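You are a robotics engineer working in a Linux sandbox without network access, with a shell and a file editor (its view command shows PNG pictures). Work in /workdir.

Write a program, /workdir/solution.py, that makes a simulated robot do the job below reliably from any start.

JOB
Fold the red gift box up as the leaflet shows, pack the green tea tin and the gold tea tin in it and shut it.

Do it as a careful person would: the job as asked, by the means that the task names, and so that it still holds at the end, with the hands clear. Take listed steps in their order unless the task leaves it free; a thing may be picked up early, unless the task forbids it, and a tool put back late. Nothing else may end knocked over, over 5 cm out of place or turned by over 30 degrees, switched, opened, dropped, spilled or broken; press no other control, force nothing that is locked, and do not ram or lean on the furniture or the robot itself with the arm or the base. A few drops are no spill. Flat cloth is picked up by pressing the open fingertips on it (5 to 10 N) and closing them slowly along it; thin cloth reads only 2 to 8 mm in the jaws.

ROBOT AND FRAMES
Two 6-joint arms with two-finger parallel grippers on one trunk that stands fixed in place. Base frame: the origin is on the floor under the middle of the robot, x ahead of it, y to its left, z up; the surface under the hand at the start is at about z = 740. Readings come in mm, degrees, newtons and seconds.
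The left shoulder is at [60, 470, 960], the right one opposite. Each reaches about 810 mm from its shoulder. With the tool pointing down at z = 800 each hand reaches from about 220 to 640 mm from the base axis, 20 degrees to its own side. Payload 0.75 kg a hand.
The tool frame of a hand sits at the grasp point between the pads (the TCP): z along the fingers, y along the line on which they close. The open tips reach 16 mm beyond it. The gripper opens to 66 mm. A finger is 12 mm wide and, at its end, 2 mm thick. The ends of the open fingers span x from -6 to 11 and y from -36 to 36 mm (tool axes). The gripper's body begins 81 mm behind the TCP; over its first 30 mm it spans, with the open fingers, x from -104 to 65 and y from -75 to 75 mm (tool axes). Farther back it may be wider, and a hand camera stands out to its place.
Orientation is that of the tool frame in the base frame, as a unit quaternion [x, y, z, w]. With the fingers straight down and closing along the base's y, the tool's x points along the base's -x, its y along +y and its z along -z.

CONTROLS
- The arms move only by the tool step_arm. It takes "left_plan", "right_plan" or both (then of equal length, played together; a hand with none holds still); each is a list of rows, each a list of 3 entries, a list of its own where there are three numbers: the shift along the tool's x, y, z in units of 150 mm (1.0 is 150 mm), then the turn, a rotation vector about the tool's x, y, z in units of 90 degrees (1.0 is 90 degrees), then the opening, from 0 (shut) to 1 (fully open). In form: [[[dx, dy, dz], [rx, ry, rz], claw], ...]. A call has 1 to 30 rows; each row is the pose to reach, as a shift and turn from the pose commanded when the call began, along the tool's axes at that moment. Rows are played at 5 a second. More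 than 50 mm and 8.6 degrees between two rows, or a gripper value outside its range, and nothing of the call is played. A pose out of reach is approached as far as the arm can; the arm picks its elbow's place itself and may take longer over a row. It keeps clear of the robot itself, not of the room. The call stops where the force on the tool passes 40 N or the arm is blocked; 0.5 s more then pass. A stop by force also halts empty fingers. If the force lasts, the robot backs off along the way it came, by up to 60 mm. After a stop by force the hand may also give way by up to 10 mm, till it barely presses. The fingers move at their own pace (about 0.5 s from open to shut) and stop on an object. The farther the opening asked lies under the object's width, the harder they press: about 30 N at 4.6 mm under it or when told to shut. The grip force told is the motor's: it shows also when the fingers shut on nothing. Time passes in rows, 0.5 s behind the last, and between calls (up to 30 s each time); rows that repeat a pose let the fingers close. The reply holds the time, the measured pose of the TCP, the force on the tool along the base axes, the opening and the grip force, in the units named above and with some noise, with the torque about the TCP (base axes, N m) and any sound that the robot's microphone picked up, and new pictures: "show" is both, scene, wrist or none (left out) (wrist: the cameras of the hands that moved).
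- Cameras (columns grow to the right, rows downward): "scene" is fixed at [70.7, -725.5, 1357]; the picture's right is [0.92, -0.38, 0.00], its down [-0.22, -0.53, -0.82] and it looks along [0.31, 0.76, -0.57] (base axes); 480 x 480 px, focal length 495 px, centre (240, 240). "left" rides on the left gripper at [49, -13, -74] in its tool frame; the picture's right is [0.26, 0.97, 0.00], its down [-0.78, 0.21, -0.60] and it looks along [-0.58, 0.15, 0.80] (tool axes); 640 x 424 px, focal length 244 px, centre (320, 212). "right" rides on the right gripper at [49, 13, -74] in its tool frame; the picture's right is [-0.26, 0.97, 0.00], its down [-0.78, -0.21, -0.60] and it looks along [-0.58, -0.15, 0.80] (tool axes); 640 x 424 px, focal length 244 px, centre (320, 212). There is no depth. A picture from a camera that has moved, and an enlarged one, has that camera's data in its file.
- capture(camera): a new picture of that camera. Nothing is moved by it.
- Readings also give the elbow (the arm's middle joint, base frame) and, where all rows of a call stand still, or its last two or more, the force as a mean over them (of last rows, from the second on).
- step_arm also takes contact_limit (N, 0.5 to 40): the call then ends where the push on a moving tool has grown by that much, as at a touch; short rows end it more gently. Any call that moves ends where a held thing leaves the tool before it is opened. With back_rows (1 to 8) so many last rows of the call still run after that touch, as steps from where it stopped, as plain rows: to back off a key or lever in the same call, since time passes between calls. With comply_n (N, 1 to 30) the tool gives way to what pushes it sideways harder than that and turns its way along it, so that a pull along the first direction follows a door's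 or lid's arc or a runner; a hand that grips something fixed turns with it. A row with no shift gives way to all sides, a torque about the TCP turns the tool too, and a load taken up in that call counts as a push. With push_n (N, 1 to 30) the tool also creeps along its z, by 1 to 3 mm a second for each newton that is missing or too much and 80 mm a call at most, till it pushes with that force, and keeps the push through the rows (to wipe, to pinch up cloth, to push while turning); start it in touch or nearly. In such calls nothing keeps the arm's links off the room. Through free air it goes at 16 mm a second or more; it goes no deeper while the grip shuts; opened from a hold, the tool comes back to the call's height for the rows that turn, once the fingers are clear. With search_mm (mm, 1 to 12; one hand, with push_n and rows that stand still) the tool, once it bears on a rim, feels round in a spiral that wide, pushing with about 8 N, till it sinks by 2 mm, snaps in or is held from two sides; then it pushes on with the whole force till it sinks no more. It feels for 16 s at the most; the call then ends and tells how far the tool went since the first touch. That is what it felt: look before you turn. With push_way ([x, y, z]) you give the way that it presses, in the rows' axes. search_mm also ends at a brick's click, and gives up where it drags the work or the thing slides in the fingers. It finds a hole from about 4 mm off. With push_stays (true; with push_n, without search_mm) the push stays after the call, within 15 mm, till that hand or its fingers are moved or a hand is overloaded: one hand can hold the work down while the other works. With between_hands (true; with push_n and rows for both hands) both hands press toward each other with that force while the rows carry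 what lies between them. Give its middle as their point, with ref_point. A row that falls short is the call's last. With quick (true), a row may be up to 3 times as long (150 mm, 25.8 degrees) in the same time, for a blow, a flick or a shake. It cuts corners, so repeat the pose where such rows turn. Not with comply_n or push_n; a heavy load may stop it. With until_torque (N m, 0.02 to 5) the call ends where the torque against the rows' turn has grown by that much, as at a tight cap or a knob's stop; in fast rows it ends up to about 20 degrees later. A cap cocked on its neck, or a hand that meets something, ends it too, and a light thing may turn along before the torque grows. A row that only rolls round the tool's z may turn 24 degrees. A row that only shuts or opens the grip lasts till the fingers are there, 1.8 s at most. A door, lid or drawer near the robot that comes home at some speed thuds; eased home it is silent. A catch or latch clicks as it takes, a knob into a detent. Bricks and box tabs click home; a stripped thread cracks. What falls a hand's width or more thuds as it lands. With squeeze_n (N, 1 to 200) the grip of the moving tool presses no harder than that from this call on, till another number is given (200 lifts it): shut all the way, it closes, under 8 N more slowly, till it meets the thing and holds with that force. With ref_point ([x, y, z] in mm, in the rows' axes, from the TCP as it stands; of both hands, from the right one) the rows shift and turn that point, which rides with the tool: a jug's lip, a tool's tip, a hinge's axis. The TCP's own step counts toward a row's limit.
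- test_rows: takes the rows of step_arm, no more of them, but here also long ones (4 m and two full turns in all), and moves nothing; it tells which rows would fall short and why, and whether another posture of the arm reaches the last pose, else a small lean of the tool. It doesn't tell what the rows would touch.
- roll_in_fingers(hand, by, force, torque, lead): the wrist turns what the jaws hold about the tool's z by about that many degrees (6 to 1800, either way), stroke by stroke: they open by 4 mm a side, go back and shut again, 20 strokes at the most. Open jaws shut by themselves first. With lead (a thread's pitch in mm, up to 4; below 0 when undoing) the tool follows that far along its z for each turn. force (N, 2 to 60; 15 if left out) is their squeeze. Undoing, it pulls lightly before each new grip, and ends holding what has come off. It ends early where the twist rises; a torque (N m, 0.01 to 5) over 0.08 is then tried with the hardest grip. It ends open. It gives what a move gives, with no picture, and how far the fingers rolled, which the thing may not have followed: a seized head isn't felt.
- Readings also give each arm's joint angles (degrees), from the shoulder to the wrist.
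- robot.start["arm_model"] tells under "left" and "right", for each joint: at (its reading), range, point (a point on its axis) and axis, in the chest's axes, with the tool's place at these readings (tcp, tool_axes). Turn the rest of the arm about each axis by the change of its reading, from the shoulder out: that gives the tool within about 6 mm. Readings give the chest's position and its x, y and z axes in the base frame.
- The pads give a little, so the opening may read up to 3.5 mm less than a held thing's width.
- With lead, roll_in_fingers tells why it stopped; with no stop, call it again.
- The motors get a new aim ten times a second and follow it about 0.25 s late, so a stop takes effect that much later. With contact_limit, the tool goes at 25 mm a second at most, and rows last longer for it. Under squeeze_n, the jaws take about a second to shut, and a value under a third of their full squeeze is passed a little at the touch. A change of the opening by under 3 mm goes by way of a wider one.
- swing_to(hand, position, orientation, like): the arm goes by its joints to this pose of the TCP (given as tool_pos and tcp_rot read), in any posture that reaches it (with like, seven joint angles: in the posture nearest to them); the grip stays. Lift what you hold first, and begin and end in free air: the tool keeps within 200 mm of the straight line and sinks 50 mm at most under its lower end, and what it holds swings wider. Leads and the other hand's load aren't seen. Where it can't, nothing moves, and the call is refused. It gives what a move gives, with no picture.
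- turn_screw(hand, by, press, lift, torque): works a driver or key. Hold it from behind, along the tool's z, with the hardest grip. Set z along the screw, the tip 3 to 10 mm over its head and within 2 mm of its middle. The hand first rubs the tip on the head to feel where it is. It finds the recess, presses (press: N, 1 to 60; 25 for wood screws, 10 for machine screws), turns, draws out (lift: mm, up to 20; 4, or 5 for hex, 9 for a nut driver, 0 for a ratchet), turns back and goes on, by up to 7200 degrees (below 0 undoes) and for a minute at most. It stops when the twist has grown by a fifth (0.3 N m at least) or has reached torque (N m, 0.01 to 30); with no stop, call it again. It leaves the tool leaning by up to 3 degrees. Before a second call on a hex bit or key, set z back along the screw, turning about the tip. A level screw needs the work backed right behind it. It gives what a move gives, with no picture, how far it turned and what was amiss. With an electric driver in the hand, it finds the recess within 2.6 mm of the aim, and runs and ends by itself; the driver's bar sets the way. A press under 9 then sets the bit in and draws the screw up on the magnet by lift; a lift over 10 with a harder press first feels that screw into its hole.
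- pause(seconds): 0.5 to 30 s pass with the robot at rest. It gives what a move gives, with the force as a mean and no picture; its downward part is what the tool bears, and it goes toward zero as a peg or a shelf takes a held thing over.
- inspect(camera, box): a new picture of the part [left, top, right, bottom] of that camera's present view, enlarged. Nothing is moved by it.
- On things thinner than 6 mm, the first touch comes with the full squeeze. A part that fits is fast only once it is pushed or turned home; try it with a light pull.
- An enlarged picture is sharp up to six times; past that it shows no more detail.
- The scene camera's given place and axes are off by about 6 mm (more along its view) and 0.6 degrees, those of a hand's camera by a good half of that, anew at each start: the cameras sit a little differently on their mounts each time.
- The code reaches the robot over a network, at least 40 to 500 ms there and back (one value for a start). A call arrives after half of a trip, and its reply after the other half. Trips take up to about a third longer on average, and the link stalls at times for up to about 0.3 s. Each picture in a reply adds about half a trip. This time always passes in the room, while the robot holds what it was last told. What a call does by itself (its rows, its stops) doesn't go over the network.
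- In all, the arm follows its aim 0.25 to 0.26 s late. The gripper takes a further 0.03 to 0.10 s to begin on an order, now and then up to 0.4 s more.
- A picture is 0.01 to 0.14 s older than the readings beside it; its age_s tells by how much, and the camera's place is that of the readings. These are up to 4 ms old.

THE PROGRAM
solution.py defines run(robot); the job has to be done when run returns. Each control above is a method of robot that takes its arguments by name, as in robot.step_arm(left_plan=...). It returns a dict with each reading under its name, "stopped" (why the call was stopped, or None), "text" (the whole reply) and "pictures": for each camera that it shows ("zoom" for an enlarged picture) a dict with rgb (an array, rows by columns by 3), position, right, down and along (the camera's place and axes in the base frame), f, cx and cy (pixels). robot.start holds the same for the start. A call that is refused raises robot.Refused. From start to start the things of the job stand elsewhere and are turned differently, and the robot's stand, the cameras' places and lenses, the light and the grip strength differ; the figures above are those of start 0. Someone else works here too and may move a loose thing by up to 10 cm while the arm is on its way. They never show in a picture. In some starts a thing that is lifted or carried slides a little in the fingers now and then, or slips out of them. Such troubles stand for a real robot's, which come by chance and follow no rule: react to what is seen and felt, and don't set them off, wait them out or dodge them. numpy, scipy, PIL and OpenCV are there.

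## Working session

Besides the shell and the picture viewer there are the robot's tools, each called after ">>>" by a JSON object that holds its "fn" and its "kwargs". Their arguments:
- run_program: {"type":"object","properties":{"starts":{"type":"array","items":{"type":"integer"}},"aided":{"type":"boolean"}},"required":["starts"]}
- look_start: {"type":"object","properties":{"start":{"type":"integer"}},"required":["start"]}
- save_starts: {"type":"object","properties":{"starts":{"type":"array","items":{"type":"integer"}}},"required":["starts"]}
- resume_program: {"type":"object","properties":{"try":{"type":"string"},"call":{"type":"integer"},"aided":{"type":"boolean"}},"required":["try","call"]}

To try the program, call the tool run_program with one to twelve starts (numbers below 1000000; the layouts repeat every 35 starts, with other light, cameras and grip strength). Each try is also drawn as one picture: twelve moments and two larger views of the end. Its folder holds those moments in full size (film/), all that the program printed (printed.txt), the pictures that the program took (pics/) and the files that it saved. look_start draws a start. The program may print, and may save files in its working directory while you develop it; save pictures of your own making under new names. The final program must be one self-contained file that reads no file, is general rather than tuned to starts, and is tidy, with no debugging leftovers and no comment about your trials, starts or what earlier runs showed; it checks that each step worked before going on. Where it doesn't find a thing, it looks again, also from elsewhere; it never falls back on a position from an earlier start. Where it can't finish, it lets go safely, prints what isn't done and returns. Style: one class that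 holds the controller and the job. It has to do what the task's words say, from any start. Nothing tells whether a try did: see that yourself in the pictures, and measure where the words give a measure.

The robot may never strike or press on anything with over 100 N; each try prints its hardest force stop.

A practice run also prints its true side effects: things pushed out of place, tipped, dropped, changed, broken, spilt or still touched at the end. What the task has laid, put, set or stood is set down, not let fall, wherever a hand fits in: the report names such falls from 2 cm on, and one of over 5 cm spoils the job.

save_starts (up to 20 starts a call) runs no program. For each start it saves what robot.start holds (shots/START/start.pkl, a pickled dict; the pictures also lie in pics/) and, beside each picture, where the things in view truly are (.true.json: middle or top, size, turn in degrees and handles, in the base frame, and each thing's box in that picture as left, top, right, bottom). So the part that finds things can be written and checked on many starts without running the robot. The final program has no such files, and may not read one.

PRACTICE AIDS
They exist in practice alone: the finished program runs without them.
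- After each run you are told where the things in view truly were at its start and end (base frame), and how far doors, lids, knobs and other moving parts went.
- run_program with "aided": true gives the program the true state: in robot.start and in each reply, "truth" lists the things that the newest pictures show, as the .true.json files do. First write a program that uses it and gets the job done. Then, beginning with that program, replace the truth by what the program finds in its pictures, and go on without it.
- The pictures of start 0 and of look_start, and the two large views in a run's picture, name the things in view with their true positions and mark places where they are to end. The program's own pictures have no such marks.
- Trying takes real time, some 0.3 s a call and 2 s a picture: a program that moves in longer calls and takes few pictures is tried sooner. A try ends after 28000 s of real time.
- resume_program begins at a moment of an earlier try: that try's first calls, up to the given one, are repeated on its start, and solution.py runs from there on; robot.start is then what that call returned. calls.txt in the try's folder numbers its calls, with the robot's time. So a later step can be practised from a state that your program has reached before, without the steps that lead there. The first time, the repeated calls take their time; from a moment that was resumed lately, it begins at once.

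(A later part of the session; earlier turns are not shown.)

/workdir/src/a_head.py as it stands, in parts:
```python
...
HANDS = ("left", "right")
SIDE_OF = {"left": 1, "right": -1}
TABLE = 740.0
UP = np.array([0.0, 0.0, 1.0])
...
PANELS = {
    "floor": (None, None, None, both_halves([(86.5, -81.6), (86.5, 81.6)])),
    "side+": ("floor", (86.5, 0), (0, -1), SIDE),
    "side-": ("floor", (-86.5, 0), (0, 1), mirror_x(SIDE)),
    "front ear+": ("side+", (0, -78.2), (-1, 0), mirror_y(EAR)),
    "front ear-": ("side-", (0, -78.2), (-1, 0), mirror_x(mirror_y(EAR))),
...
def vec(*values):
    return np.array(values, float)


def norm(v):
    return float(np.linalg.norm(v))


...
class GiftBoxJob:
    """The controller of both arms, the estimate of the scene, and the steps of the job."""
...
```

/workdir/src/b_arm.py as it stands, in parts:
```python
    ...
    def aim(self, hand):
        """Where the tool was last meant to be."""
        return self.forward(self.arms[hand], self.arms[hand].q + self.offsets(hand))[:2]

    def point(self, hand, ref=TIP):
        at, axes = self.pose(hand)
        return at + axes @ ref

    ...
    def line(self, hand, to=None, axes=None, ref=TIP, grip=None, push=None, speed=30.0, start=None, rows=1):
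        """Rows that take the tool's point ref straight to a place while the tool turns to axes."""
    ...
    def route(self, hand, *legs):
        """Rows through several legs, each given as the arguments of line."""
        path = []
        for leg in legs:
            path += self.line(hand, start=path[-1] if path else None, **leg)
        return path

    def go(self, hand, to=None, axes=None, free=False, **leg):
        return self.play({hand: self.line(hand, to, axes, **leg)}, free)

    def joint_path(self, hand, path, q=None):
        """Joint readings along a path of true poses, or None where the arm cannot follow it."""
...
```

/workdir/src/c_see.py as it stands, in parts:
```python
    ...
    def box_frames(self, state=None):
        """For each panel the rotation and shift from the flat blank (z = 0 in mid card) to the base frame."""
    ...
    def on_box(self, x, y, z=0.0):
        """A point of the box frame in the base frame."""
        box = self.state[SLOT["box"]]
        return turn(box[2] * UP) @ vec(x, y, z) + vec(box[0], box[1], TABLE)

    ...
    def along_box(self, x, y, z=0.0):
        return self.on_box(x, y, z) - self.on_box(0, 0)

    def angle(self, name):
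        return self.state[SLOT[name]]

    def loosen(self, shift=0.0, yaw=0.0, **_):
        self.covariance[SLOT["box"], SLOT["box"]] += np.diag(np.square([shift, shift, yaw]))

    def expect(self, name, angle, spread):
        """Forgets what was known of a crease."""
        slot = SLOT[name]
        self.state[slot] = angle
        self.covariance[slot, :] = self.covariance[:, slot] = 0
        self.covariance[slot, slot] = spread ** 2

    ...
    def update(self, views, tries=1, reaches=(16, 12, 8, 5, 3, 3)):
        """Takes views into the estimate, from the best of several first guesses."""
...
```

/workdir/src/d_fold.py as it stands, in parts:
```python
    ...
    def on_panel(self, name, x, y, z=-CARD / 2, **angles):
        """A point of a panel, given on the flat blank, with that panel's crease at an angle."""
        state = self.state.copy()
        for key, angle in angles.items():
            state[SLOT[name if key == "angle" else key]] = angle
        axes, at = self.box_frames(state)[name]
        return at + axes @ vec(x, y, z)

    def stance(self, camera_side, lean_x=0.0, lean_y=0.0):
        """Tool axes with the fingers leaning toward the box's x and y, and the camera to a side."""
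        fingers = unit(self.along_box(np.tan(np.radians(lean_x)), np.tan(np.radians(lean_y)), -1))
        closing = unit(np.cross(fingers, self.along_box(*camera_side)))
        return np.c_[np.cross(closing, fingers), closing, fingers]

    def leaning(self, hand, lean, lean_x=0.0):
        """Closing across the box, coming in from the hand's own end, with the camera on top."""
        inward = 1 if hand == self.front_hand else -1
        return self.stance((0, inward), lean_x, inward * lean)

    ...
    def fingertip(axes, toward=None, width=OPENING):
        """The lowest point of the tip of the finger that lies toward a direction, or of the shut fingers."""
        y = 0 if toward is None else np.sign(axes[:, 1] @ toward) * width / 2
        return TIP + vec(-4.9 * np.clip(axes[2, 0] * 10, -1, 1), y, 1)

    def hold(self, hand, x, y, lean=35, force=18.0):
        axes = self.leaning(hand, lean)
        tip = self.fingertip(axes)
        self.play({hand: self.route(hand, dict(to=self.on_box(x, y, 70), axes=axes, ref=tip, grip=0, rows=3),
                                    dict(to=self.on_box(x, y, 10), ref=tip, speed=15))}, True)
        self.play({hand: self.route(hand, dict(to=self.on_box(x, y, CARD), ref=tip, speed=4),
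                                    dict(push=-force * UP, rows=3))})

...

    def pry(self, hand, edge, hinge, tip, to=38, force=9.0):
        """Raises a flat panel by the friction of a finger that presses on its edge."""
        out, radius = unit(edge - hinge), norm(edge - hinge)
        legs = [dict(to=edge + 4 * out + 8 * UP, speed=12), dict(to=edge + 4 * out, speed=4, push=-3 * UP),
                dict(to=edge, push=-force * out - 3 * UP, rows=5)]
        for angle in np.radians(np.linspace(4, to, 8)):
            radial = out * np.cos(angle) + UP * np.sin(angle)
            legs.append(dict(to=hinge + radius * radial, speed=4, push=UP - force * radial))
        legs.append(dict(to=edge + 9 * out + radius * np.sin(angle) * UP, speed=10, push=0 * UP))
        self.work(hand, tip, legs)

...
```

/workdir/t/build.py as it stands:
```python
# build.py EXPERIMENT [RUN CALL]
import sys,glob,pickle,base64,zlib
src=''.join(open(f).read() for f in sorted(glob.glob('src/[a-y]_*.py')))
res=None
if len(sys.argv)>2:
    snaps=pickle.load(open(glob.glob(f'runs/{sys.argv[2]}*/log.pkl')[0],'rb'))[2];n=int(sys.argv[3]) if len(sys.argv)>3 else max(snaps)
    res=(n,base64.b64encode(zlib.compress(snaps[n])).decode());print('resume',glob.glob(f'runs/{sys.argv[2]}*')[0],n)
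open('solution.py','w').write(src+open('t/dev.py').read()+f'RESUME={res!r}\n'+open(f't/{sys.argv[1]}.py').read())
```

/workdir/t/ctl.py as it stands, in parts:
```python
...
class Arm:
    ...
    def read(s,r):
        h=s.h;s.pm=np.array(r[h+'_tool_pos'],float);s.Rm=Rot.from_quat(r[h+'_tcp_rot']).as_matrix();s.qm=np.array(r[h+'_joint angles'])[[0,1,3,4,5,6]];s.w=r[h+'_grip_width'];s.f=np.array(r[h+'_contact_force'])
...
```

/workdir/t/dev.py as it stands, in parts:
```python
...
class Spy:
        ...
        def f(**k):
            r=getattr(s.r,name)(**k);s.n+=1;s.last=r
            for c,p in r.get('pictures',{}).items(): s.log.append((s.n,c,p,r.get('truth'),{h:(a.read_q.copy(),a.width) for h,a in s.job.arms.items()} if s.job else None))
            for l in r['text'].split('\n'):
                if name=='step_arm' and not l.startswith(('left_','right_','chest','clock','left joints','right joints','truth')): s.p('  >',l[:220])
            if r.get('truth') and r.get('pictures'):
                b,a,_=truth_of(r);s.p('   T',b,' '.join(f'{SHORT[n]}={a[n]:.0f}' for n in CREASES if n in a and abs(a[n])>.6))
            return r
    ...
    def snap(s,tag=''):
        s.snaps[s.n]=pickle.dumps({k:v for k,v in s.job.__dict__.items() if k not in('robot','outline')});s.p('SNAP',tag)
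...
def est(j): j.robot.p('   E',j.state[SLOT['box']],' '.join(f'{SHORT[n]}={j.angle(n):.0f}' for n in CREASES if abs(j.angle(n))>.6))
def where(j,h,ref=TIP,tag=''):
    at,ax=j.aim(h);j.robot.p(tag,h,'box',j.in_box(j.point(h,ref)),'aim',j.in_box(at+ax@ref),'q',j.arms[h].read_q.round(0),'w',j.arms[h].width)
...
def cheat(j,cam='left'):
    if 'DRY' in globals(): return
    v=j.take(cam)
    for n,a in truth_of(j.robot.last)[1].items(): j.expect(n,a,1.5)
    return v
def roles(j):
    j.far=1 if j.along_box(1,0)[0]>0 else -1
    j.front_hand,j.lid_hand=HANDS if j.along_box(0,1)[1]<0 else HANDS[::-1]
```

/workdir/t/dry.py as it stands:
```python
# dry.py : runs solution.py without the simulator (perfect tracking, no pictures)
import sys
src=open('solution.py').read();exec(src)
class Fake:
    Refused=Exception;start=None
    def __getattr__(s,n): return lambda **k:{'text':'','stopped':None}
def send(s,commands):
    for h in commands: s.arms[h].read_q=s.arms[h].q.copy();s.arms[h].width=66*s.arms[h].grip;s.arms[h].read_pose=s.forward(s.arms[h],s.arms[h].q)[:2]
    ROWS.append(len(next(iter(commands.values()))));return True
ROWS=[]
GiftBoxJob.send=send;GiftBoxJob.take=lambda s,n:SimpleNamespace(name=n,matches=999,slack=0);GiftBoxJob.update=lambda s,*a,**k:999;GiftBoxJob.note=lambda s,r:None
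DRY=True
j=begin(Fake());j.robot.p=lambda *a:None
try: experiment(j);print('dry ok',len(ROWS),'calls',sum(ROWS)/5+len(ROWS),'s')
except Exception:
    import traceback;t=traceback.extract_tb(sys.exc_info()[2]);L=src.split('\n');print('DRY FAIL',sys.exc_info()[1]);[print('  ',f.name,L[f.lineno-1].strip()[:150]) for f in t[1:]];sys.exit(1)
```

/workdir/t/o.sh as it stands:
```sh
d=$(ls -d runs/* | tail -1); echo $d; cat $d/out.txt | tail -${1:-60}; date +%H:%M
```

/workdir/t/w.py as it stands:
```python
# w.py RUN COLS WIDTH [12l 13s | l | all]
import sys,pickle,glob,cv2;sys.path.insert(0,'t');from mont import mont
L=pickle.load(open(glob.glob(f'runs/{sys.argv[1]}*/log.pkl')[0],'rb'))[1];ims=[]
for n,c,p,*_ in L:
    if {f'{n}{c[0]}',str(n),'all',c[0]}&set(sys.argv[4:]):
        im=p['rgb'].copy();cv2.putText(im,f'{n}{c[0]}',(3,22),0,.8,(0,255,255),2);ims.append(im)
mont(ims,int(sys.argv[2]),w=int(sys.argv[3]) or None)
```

```bash
cd /workdir && sh t/o.sh 60; python3 t/w.py 023 4 400 l
```

```text
runs/023_start4
[35]    T [424.0, 31.0, -180.0, 0] s+=79 s-=78 fe+=-1 be+=-1
[35]    E [425.8  30.7 180.1] s+=82 s-=78 fe+=-2 be+=-1
[37]    T [424.0, 31.0, -180.0, 0] s+=79 s-=78 fe+=-1 be+=-1
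[39]    T [424.0, 31.0, -180.0, 0] s+=79 s-=78 fe+=-1 fe-=43 be+=-1
[39]  left box [ -61.7 -116.4   18.3] aim [ -59.4 -115.9   17.4] q [25. 45. 85. 44. 55. 88.] w 49.9
[41]    T [424.0, 31.0, -180.0, 0] s+=79 s-=78 fe+=-1 fe-=87 be+=-1
[41]  left box [-44.  -89.7  21.6] aim [-42.5 -87.9  21. ] q [29. 44. 86. 45. 53. 90.] w 49.8
[43]    T [424.0, 31.0, -180.0, 0] s+=79 s-=76 fe+=-1 fe-=130 be+=-1
[43]  left box [-47.3 -55.   18.7] aim [-47.2 -55.4  20. ] q [32. 48. 79. 44. 54. 95.] w 50.1
[45]    T [424.0, 31.0, -180.0, 0] s+=79 s-=75 fe+=-1 fe-=66 be+=-1
[47]    T [424.0, 31.0, -180.0, 0] s+=79 s-=75 fe+=-1 fe-=127 be+=-1
[49]    T [424.0, 32.0, -179.0, 0] s+=79 s-=75 fe+=-1 fe-=167 be+=-1
[49]  left box [-86.4 -40.8  22.5] aim [-86.2 -40.4  23.9] q [ 30.  60.  54.  38.  65. 105.] w 14.2
[51]    T [424.0, 32.0, -179.0, 0] s+=79 s-=72 fe+=-1 fe-=87 be+=-1
[51] SNAP 
[53]    T [424.0, 32.0, -179.0, 0] s+=79 s-=72 fe+=-1 fe-=87 be+=-1
[55]    T [424.0, 32.0, -179.0, 0] s+=80 s-=72 fe+=48 fe-=87 be+=-1
[55]  left box [  59.8 -115.3   16.5] aim [  59.1 -115.9   16.8] q [ 35.  30. 118.  80.  24.  44.] w 50.3
[57]    T [424.0, 32.0, -179.0, 0] s+=80 s-=72 fe+=89 fe-=87 be+=-1
[57]  left box [ 41.9 -88.5  19.7] aim [ 41.9 -87.9  19.3] q [ 37.  33. 110.  71.  24.  55.] w 49.8
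[59]    T [424.0, 32.0, -179.0, 0] s+=78 s-=72 fe+=127 fe-=87 be+=-1
[59]  left box [ 45.  -55.9  18.4] aim [ 46.7 -55.4  18.7] q [ 41.  35. 106.  66.  22.  64.] w 49.8
[61]    T [424.0, 32.0, -179.0, 0] s+=77 s-=72 fe+=64 fe-=87 be+=-1
[63]    T [424.0, 32.0, -179.0, 0] s+=76 s-=72 fe+=124 fe-=87 be+=-1
[64]   > stopped in row 4 (left hand): the held thing left the tool; the commanded pose is now the measured one
[65]    T [430.0, 27.0, -179.0, 0] s+=78 s-=72 fe+=165 fe-=87 be+=-1
[65]  left box [ 81.8 -47.3  23.2] aim [ 81.8 -47.3  23.2] q [ 48.  31. 116.  86.  16.  51.] w 12.4
[67]    T [431.0, 27.0, -179.0, 0] s+=77 s-=72 fe+=92 fe-=87 be+=-1
[67] SNAP 
[67] SNAP end
17:41
```

View /workdir/t/m.png

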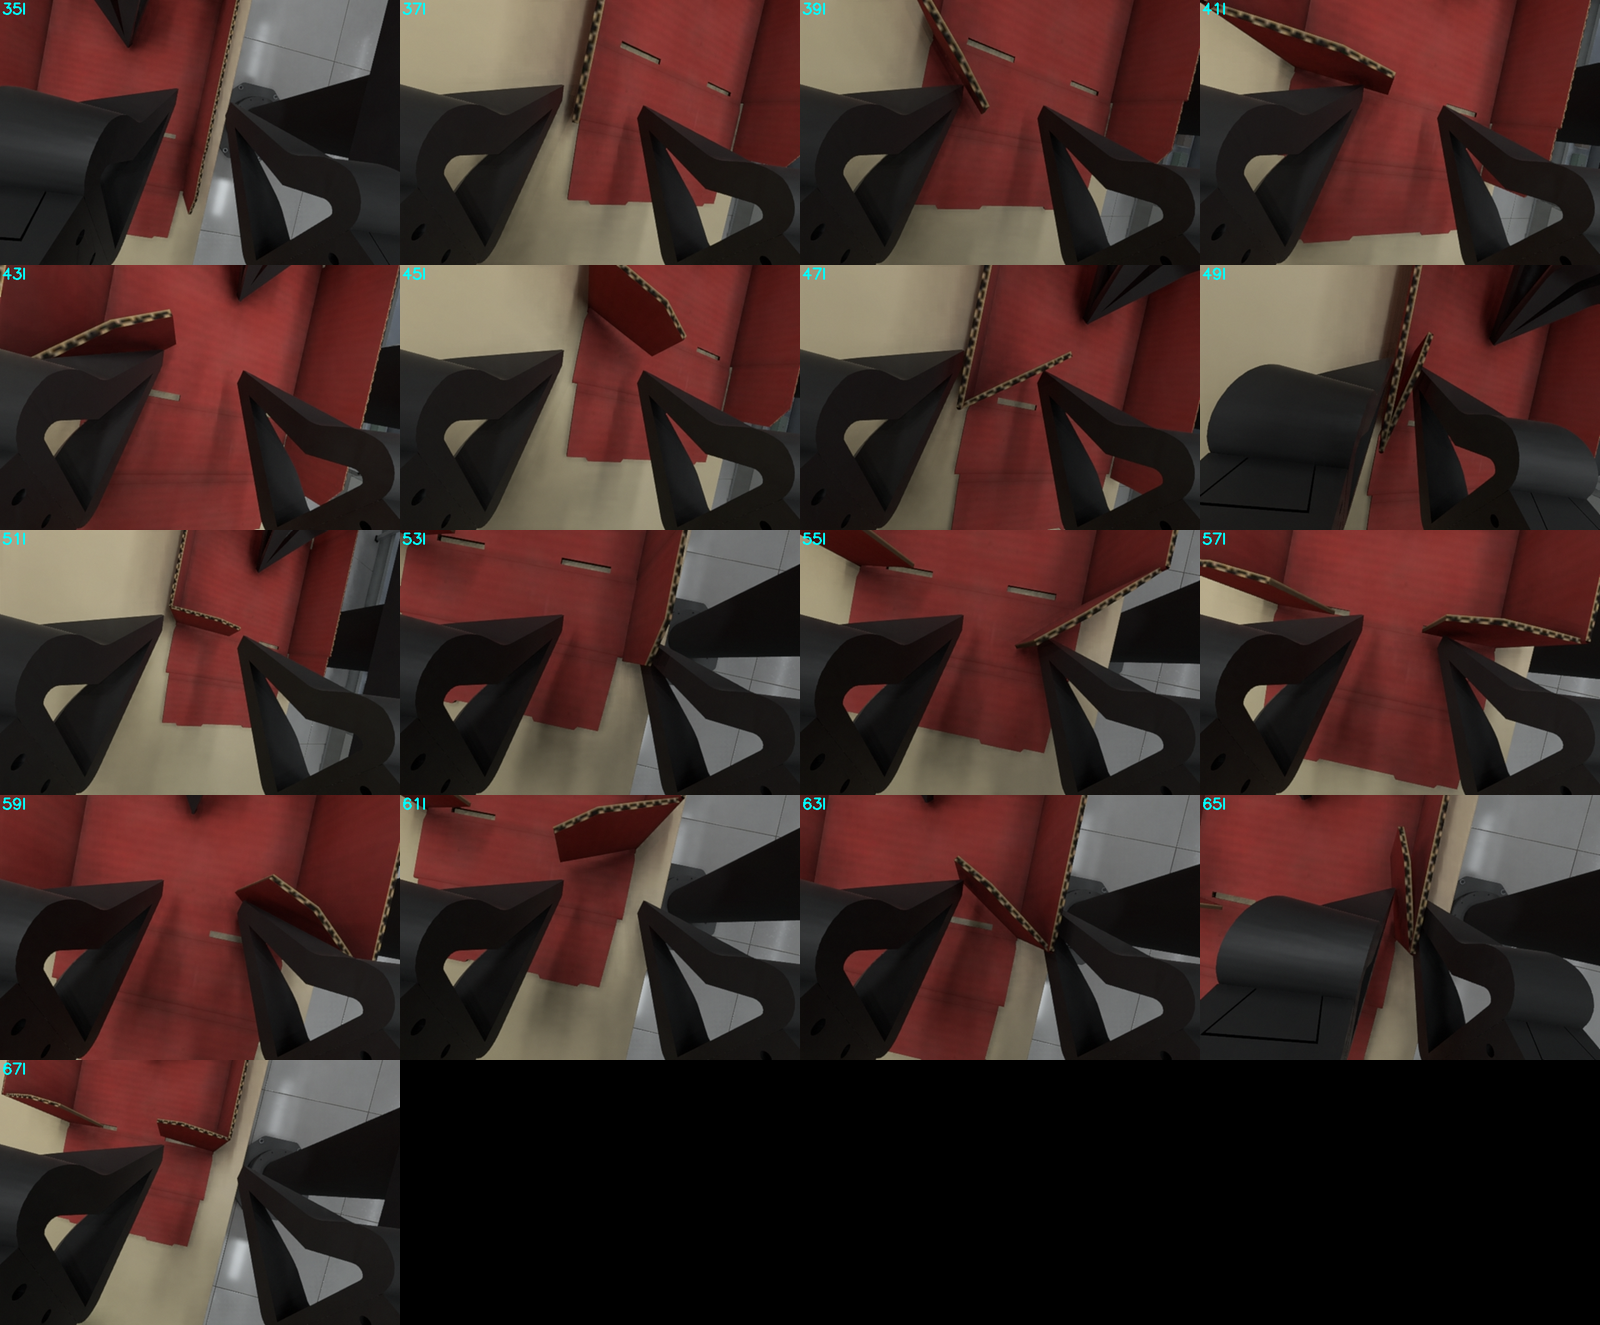

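```bash
cd /workdir
python3 - <<'E'
s=open('src/d_fold.py').read()
s=s.replace("def pry(self, hand, edge, hinge, tip, to=38, force=9.0):","def pry(self, hand, edge, hinge, tip, to=38, force=9.0, curl=0.0):")
s=s.replace("legs.append(dict(to=hinge + radius * radial, speed=4,","legs.append(dict(to=hinge + (radius - curl * angle ** 2) * radial, speed=4,")
s+='''
    def fold_ear(self, hand, side, end, to=166):
        """Swings an ear in with low pushes, which leave the side standing: first one finger, then the other."""
        sign = "+" if side > 0 else "-"
        name, out = ("front" if end < 0 else "back") + " ear" + sign, self.along_box(side, 0)

        def spot(angle, radius=46, height=10):
            return self.on_panel(name, side * (86.5 + height), end * (78.2 + radius), angle=angle)

        axes = self.leaning(hand, 35, -side * max(94 - self.angle("side" + sign), 5))
        tip, start = self.fingertip(axes, out, 50), self.angle(name)
        self.play({hand: self.route(hand, dict(to=spot(start, height=70) + 8 * out, axes=axes, ref=tip, grip=50 / 66),
                                    dict(to=spot(start) + 8 * out, ref=tip, speed=12))}, True)
        legs = [dict(to=spot(angle), speed=7) for angle in np.linspace(start, 122, 10)]
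        legs += [dict(to=spot(angle, radius), speed=10) for angle, radius in ((90, 46), (60, 50), (35, 58))]
        axes = self.leaning(hand, 35)
        path = self.route(hand, *[dict(leg, ref=tip) for leg in legs])
        tip = self.fingertip(axes, -out)
        legs = [dict(to=spot(45, 58), axes=axes, grip=1, speed=10, rows=4)]
        legs += [dict(to=spot(angle, 42), speed=7) for angle in np.linspace(65, to, 9)]
        legs += [dict(rows=8)]
        legs += [dict(to=spot(angle, 42), speed=10) for angle in np.linspace(to, 65, 6)[1:]]
        legs += [dict(to=spot(65, 42, 70), speed=15)]
        for leg in legs:
            path += self.line(hand, start=path[-1], ref=tip, **leg)
        self.play({hand: path})
        self.expect(name, 90, 8)

    def roll_point(self, front, bend, radius=38.0):
        """A point on the outside of the inner wall, with the front wall up and the wall bent over by so much."""
        return self.on_panel("inner", 0, -141.4 - radius, front=front, top=bend / 2, inner=bend / 2)
'''
open('src/d_fold.py','w').write(s)
E
cat > t/hand.py <<'E'
def hand_points(width,flip):
    P=[]
    for s in(1,-1):
        for z,x0,x1,y0,y1 in[(17,-1.3,8.5,0,2),(7,-5,11.5,0,6),(-5,-10,15,0,11.5),(-18,-15,19,0,17),(-30,-20,22,0,22),(-42,-24,26,1,24),(-55,-28,30,2,26),(-68,-22,22,4,26)]:
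            P+=[(x,s*(width/2+y),z,0 if z>-20 else 1) for x in np.linspace(x0,x1,4) for y in(y0,y1)]
    for (x0,x1,y0,y1,z0,z1,k) in[(-38,27,-78,78,-105,-80,2),(45,64,-13*flip-8,-13*flip+8,-98,-75,3),(-62,-38,-15,15,-135,-118,4),(-40,40,-35,35,-200,-105,5)]:
        P+=[(x,y,z,k) for x in np.linspace(x0,x1,int((x1-x0)/12)+2) for y in np.linspace(y0,y1,int((y1-y0)/10)+2) for z in np.linspace(z0,z1,3)]
    ring=[(-99,-96),(-106,-99),(-112,-103),(-121,-125),(-78,-144),(-62,-110),(-80,-103)]
    P+=[(x,y,z,4) for x,z in ring for y in np.linspace(-30,30,7)]
    return np.array(P,float)
PART=['tip','finger','rail','cam','stalk','wrist']
def clearance(j,h,at,ax,grip):
    H=hand_points(66*grip,SIDE_OF[h]);P=at+H[:,:3]@ax.T;out={}
    far=H[:,3]>0
    k=np.argmin(np.where(far,P[:,2],1e9));out['table',PART[int(H[k,3])]]=P[k,2]-TABLE
    for n,(A,t) in j.box_frames().items():
        L=(P-t)@A;c=np.array(PANELS[n][3]);lo,hi=c.min(0),c.max(0)
        d=np.linalg.norm(np.c_[np.maximum(np.maximum(lo-L[:,:2],L[:,:2]-hi),0),np.maximum(abs(L[:,2])-1.4,0)],axis=1)
        for part in range(1,6):
            m=H[:,3]==part;out[n,PART[part]]=d[m].min()
    return out,P
E
python3 - <<'E'
s=open('/workdir/t/dry.py').read()
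s=s.replace("ROWS=[]","""ROWS=[];exec(open('t/hand.py').read());play0=GiftBoxJob.play
def play(s,paths,*a,**k):
    import inspect
    worst={};q5=99;el=999
    for n in range(max(map(len,paths.values()))):
        Ps=[]
        for h in HANDS:
            r=paths[h][min(n,len(paths[h])-1)] if h in paths else (*s.aim(h),s.arms[h].grip)
            c,P=clearance(s,h,*r[:3]);Ps.append(P)
            for key,d in c.items(): worst[(h[0],)+key]=min(worst.get((h[0],)+key,99),d)
        from scipy.spatial import cKDTree
        worst['hands',]=min(worst.get(('hands',),99),cKDTree(Ps[0]).query(Ps[1])[0].min()-8)
    for h in paths:
        Q=s.joint_path(h,paths[h])
        if Q: q5=min(q5,np.abs(np.array(Q)[:,4]).min());el=min(el,np.array(Q)[:,2].min())
    bad={' '.join(k):round(d) for k,d in worst.items() if d<(3 if k[-1]=='finger' else 8)}
    if bad or q5<15 or el<35 or '-v' in sys.argv: print([f'{f.function}:{f.lineno}' for f in inspect.stack()[1:4] if f.function not in('<module>','work','go')],f'q5={q5:.0f} el={el:.0f}',bad)
    return play0(s,paths,*a,**k)
GiftBoxJob.play=play""")
open('/workdir/t/dry.py','w').write(s)
E
cat > t/x10.py <<'E'
def off(j,h):
    j.play({h:j.route(h,dict(push=0*UP,rows=2),dict(to=j.point(h)*[1,1,0]+vec(0,0,825),speed=15))})
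def experiment(j):
    roles(j);F,L=j.front_hand,j.lid_hand
    off(j,L);j.go(L,j.on_box(0,60,90));j.loosen(5,2);j.update([cheat(j,L)]);est(j)
    j.hold(F,0,10,22)
    for s in(j.far,-j.far):
        j.fold_ear(L,s,1);cheat(j,L)
    off(j,F);j.go(F,j.on_box(0,-120,90));j.hold(L,0,10,24);j.robot.snap()
    A=j.stance((-j.far,0),0,4);o=j.along_box(0,-1);tip=j.fingertip(A,o)
    j.play({F:j.route(F,dict(to=j.on_box(0,-198,80),axes=A,ref=tip,grip=1),dict(to=j.on_box(0,-198,25),ref=tip))},True)
    j.loosen(3,1);j.update([cheat(j,F)]);est(j)
    j.pry(F,j.on_box(0,-193.3),j.on_box(0,-81.6),tip,40,7,16);cheat(j,F);j.robot.snap()
E
python3 t/build.py x10 023 67; python3 t/dry.py
```

```text
resume runs/023_start4 67
['fold_ear:664', 'experiment:746'] q5=46 el=40 {'r back ear- finger': 1}
['fold_ear:650', 'experiment:746'] q5=11 el=74 {}
['fold_ear:664', 'experiment:746'] q5=12 el=100 {'r back ear+ finger': 1}
dry ok 14 calls 70.4 s
```

```bash
cd /workdir && sed -i 's/self.leaning(hand, 35, -side/self.leaning(hand, lean, -side/; s/axes = self.leaning(hand, 35)$/axes = self.leaning(hand, lean)/; s/^        sign = "+" if side > 0 else "-"$/        sign, lean = "+" if side > 0 else "-", 35 if side == self.far else 27/' src/d_fold.py && python3 t/build.py x10 023 67; python3 t/dry.py
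```

```text
resume runs/023_start4 67
['fold_ear:664', 'experiment:746'] q5=46 el=40 {'r back ear- finger': 1}
['fold_ear:650', 'experiment:746'] q5=6 el=73 {}
['fold_ear:664', 'experiment:746'] q5=6 el=95 {}
dry ok 14 calls 70.4 s
```

>>> {"fn": "resume_program", "kwargs": {"try": "runs/023_start4", "call": 67, "aided": true}}

```text
start 4: the program ran to its end; ended at 198 s after 24 calls; force stops 0; side effects: gift box is still touched; picture: runs/024_start4/film.png
truly, at the start (base frame, mm): red gift box middle [423.0, 35.0, 741.0], turned 180.0 degrees; green tea tin middle [471.0, 379.0, 750.0], turned 92.0 degrees; red gift box inside top [423.0, 33.0, 743.0], turned 180.0 degrees; gold tea tin middle [509.0, -359.0, 750.0], turned -59.0 degrees; red gift box right back ear middle [310.0, -73.0, 741.0], turned to 0.0 degrees (shut 90.0, open 0.0); red gift box wall top middle [423.0, 173.0, 741.0], turned to -0.0 degrees (shut 90.0, open 0.0); red gift box inner wall middle [424.0, 202.0, 741.0], turned to -0.0 degrees (shut 90.0, open 0.0); red gift box right lid wing middle [320.0, -180.0, 741.0], turned to 0.0 degrees (shut 90.0, open 0.0); red gift box front wall middle [423.0, 143.0, 741.0], turned to -0.0 degrees (shut 90.0, open 0.0); red gift box right front ear middle [310.0, 142.0, 741.0], turned to -0.0 degrees (shut 90.0, open 0.0); red gift box back wall middle [423.0, -74.0, 741.0], turned to -0.0 degrees (shut 90.0, open 0.0); red gift box lid middle [423.0, -177.0, 741.0], turned to 0.0 degrees (shut 90.0, open 0.0); red gift box right side middle [310.0, 35.0, 741.0], turned to -0.0 degrees (shut 90.0, open 0.0); red gift box left front ear middle [536.0, 142.0, 741.0], turned to -0.0 degrees (shut 90.0, open 0.0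); red gift box lid flap middle [422.0, -275.0, 741.0], turned to 0.0 degrees (shut 90.0, open 0.0); red gift box left lid wing middle [525.0, -180.0, 741.0], turned to 0.0 degrees (shut 90.0, open 0.0)
truly, at the end (base frame, mm): red gift box middle [434.0, 30.0, 741.0], turned -180.0 degrees; green tea tin middle [471.0, 379.0, 750.0], turned 92.0 degrees; red gift box inside top [434.0, 28.0, 743.0], turned -180.0 degrees; gold tea tin middle [509.0, -359.0, 750.0], turned -59.0 degrees; red gift box inner wall middle [434.0, 198.0, 742.0], turned to -1.0 degrees (shut 90.0, open 0.0); red gift box wall top middle [434.0, 168.0, 742.0], turned to -0.5 degrees (shut 90.0, open 0.0); red gift box right back ear middle [365.0, -47.0, 777.0], turned to 92.2 degrees (shut 90.0, open 0.0); red gift box right side middle [338.0, 30.0, 766.0], turned to 68.3 degrees (shut 90.0, open 0.0); red gift box back wall middle [435.0, -78.0, 741.0], turned to 0.1 degrees (shut 90.0, open 0.0); red gift box left back ear middle [504.0, -49.0, 777.0], turned to 88.1 degrees (shut 90.0, open 0.0); red gift box left side middle [531.0, 30.0, 766.0], turned to 67.5 degrees (shut 90.0, open 0.0); red gift box front wall middle [434.0, 138.0, 742.0], turned to 1.0 degrees (shut 90.0, open 0.0); red gift box right front ear middle [365.0, 107.0, 777.0], turned to 91.3 degrees (shut 90.0, open 0.0); red gift box left front ear middle [504.0, 109.0, 777.0], turned to 89.1 degrees (shut 90.0, open 0.0); red gift box lid middle [435.0, -181.0, 742.0], turned to -0.1 degrees (shut 90.0, open 0.0); red gift box right lid wing middle [332.0, -185.0, 742.0], turned to 0.0 degrees (shut 90.0, open 0.0)
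truly, parts that move: red gift box right back ear turns from 90 (shut) to 0 (open) degrees: 0 at the start, -1.3 to 168.5 on the way, 92.2 at the end; red gift box wall top turns from 90 (shut) to 0 (open) degrees: -0 at the start, -0.5 to -0 on the way, -0.5 at the end; red gift box inner wall turns from 90 (shut) to 0 (open) degrees: -0 at the start, -1 to -0 on the way, -1 at the end; red gift box right lid wing turns from 90 (shut) to 0 (open) degrees: 0 at the start, 0 to 0.1 on the way, 0 at the end; red gift box front wall turns from 90 (shut) to 0 (open) degrees: -0 at the start, -0 to 1 on the way, 1 at the end; red gift box right front ear turns from 90 (shut) to 0 (open) degrees: -0 at the start, -1.3 to 172 on the way, 91.3 at the end; red gift box back wall turns from 90 (shut) to 0 (open) degrees: -0 at the start, -0 to 0.1 on the way, 0.1 at the end; red gift box lid turns from 90 (shut) to 0 (open) degrees: 0 at the start, -0.1 to 0 on the way, -0.1 at the end
```

```bash
cd /workdir && sh t/o.sh 60; python3 t/w.py 024 3 450 all
```

```text
runs/024_start4
[70]    T [430.0, 29.0, -180.0, 0] s+=76 s-=73 fe+=92 fe-=89 be+=-1
[70]    E [428.4  28.6 180.1] s+=76 s-=74 fe+=92 fe-=89 be+=-2
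[77]    T [433.0, 27.0, -180.0, 0] s+=76 s-=68 fe+=91 fe-=89 be+=-1 be-=88
[82]    T [433.0, 27.0, -180.0, 0] s+=68 s-=68 fe+=91 fe-=89 be+=92 be-=88
[86] SNAP 
[88]    T [434.0, 29.0, -180.0, 0] s+=68 s-=68 fe+=91 fe-=89 be+=92 be-=88
[88]    E [434.4  27.4 179.6] s+=68 s-=68 fe+=91 fe-=89 be+=92 be-=88 top=-1
[91]    T [434.0, 30.0, -180.0, 0] s+=68 s-=68 fe+=91 fe-=89 be+=92 be-=88 front=1 inner=-1
[91] SNAP 
[91] SNAP end
17:48
```

View /workdir/t/m.png

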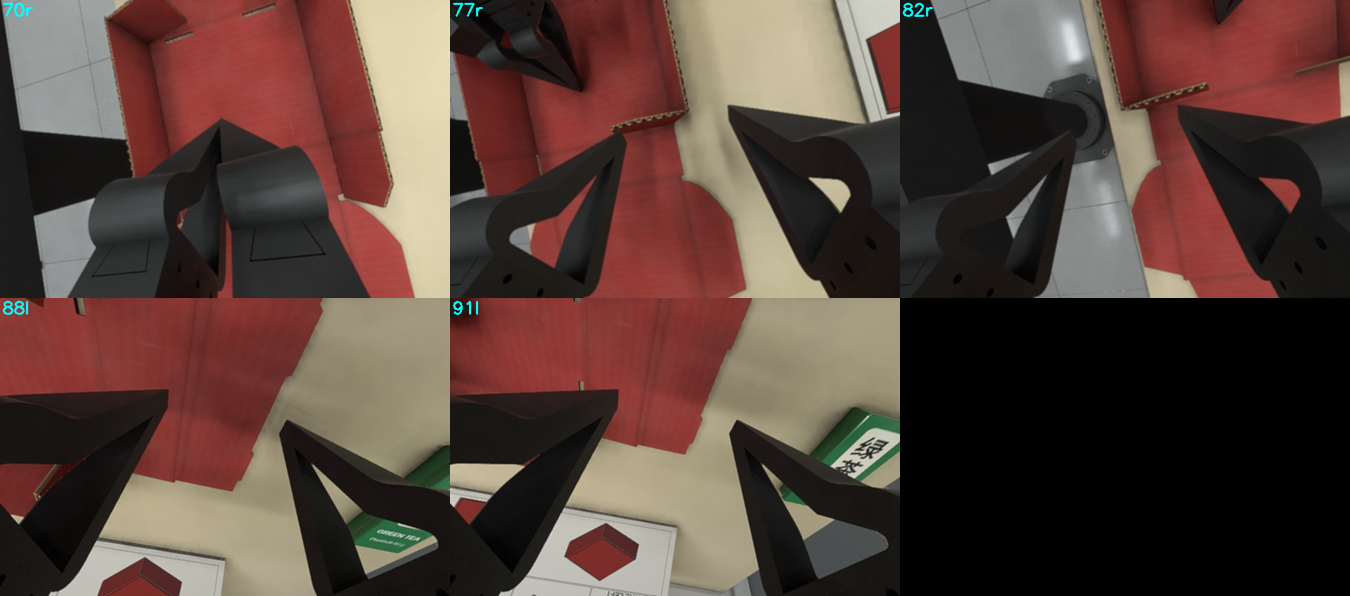

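```bash
cd /workdir; ls; ls src t runs | head -150; wc -l src/*.py t/*.py
```

```text
out.txt
pics
runs
shots
solution.py
src
start0
t
runs:
002_start7
004_start9
005_start4
006_start4
007_start4
007_start5
008_start4
009_start4
010_start4
011_start4
012_start4
013_start4
014_start4
015_start4
016_start4
017_start4
018_start4
019_start4
020_start4
021_start4
022_start4
023_start4
024_start4

src:
a_head.py
b_arm.py
c_see.py
d_fold.py

t:
a.py
avg.npy
base.py
build.py
cal.pkl
cal.py
cal2.py
ctl.py
dev.py
dry.py
e1.py
e2.py
e3.py
geo.py
hand.py
kin.py
lib.py
m.png
mont.py
o.sh
plot.py
poses.pkl
truth0.pkl
v.py
vis.py
w.py
x1.py
x10.py
x2.py
x3.py
x4.py
x5.py
x5b.py
x6.py
x7.py
x8.py
x9.py
  135 src/a_head.py
  162 src/b_arm.py
  275 src/c_see.py
   97 src/d_fold.py
   18 t/a.py
   10 t/base.py
    8 t/build.py
   36 t/cal.py
   33 t/cal2.py
   70 t/ctl.py
   68 t/dev.py
   34 t/dry.py
   16 t/e1.py
   23 t/e2.py
    6 t/e3.py
   28 t/geo.py
   21 t/hand.py
   26 t/kin.py
   16 t/lib.py
   14 t/mont.py
   19 t/plot.py
    9 t/v.py
   75 t/vis.py
    7 t/w.py
   12 t/x1.py
   13 t/x10.py
   17 t/x2.py
   11 t/x3.py
   14 t/x4.py
   18 t/x5.py
   14 t/x5b.py
    4 t/x6.py
   26 t/x7.py
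   11 t/x8.py
   16 t/x9.py
 1362 total
```

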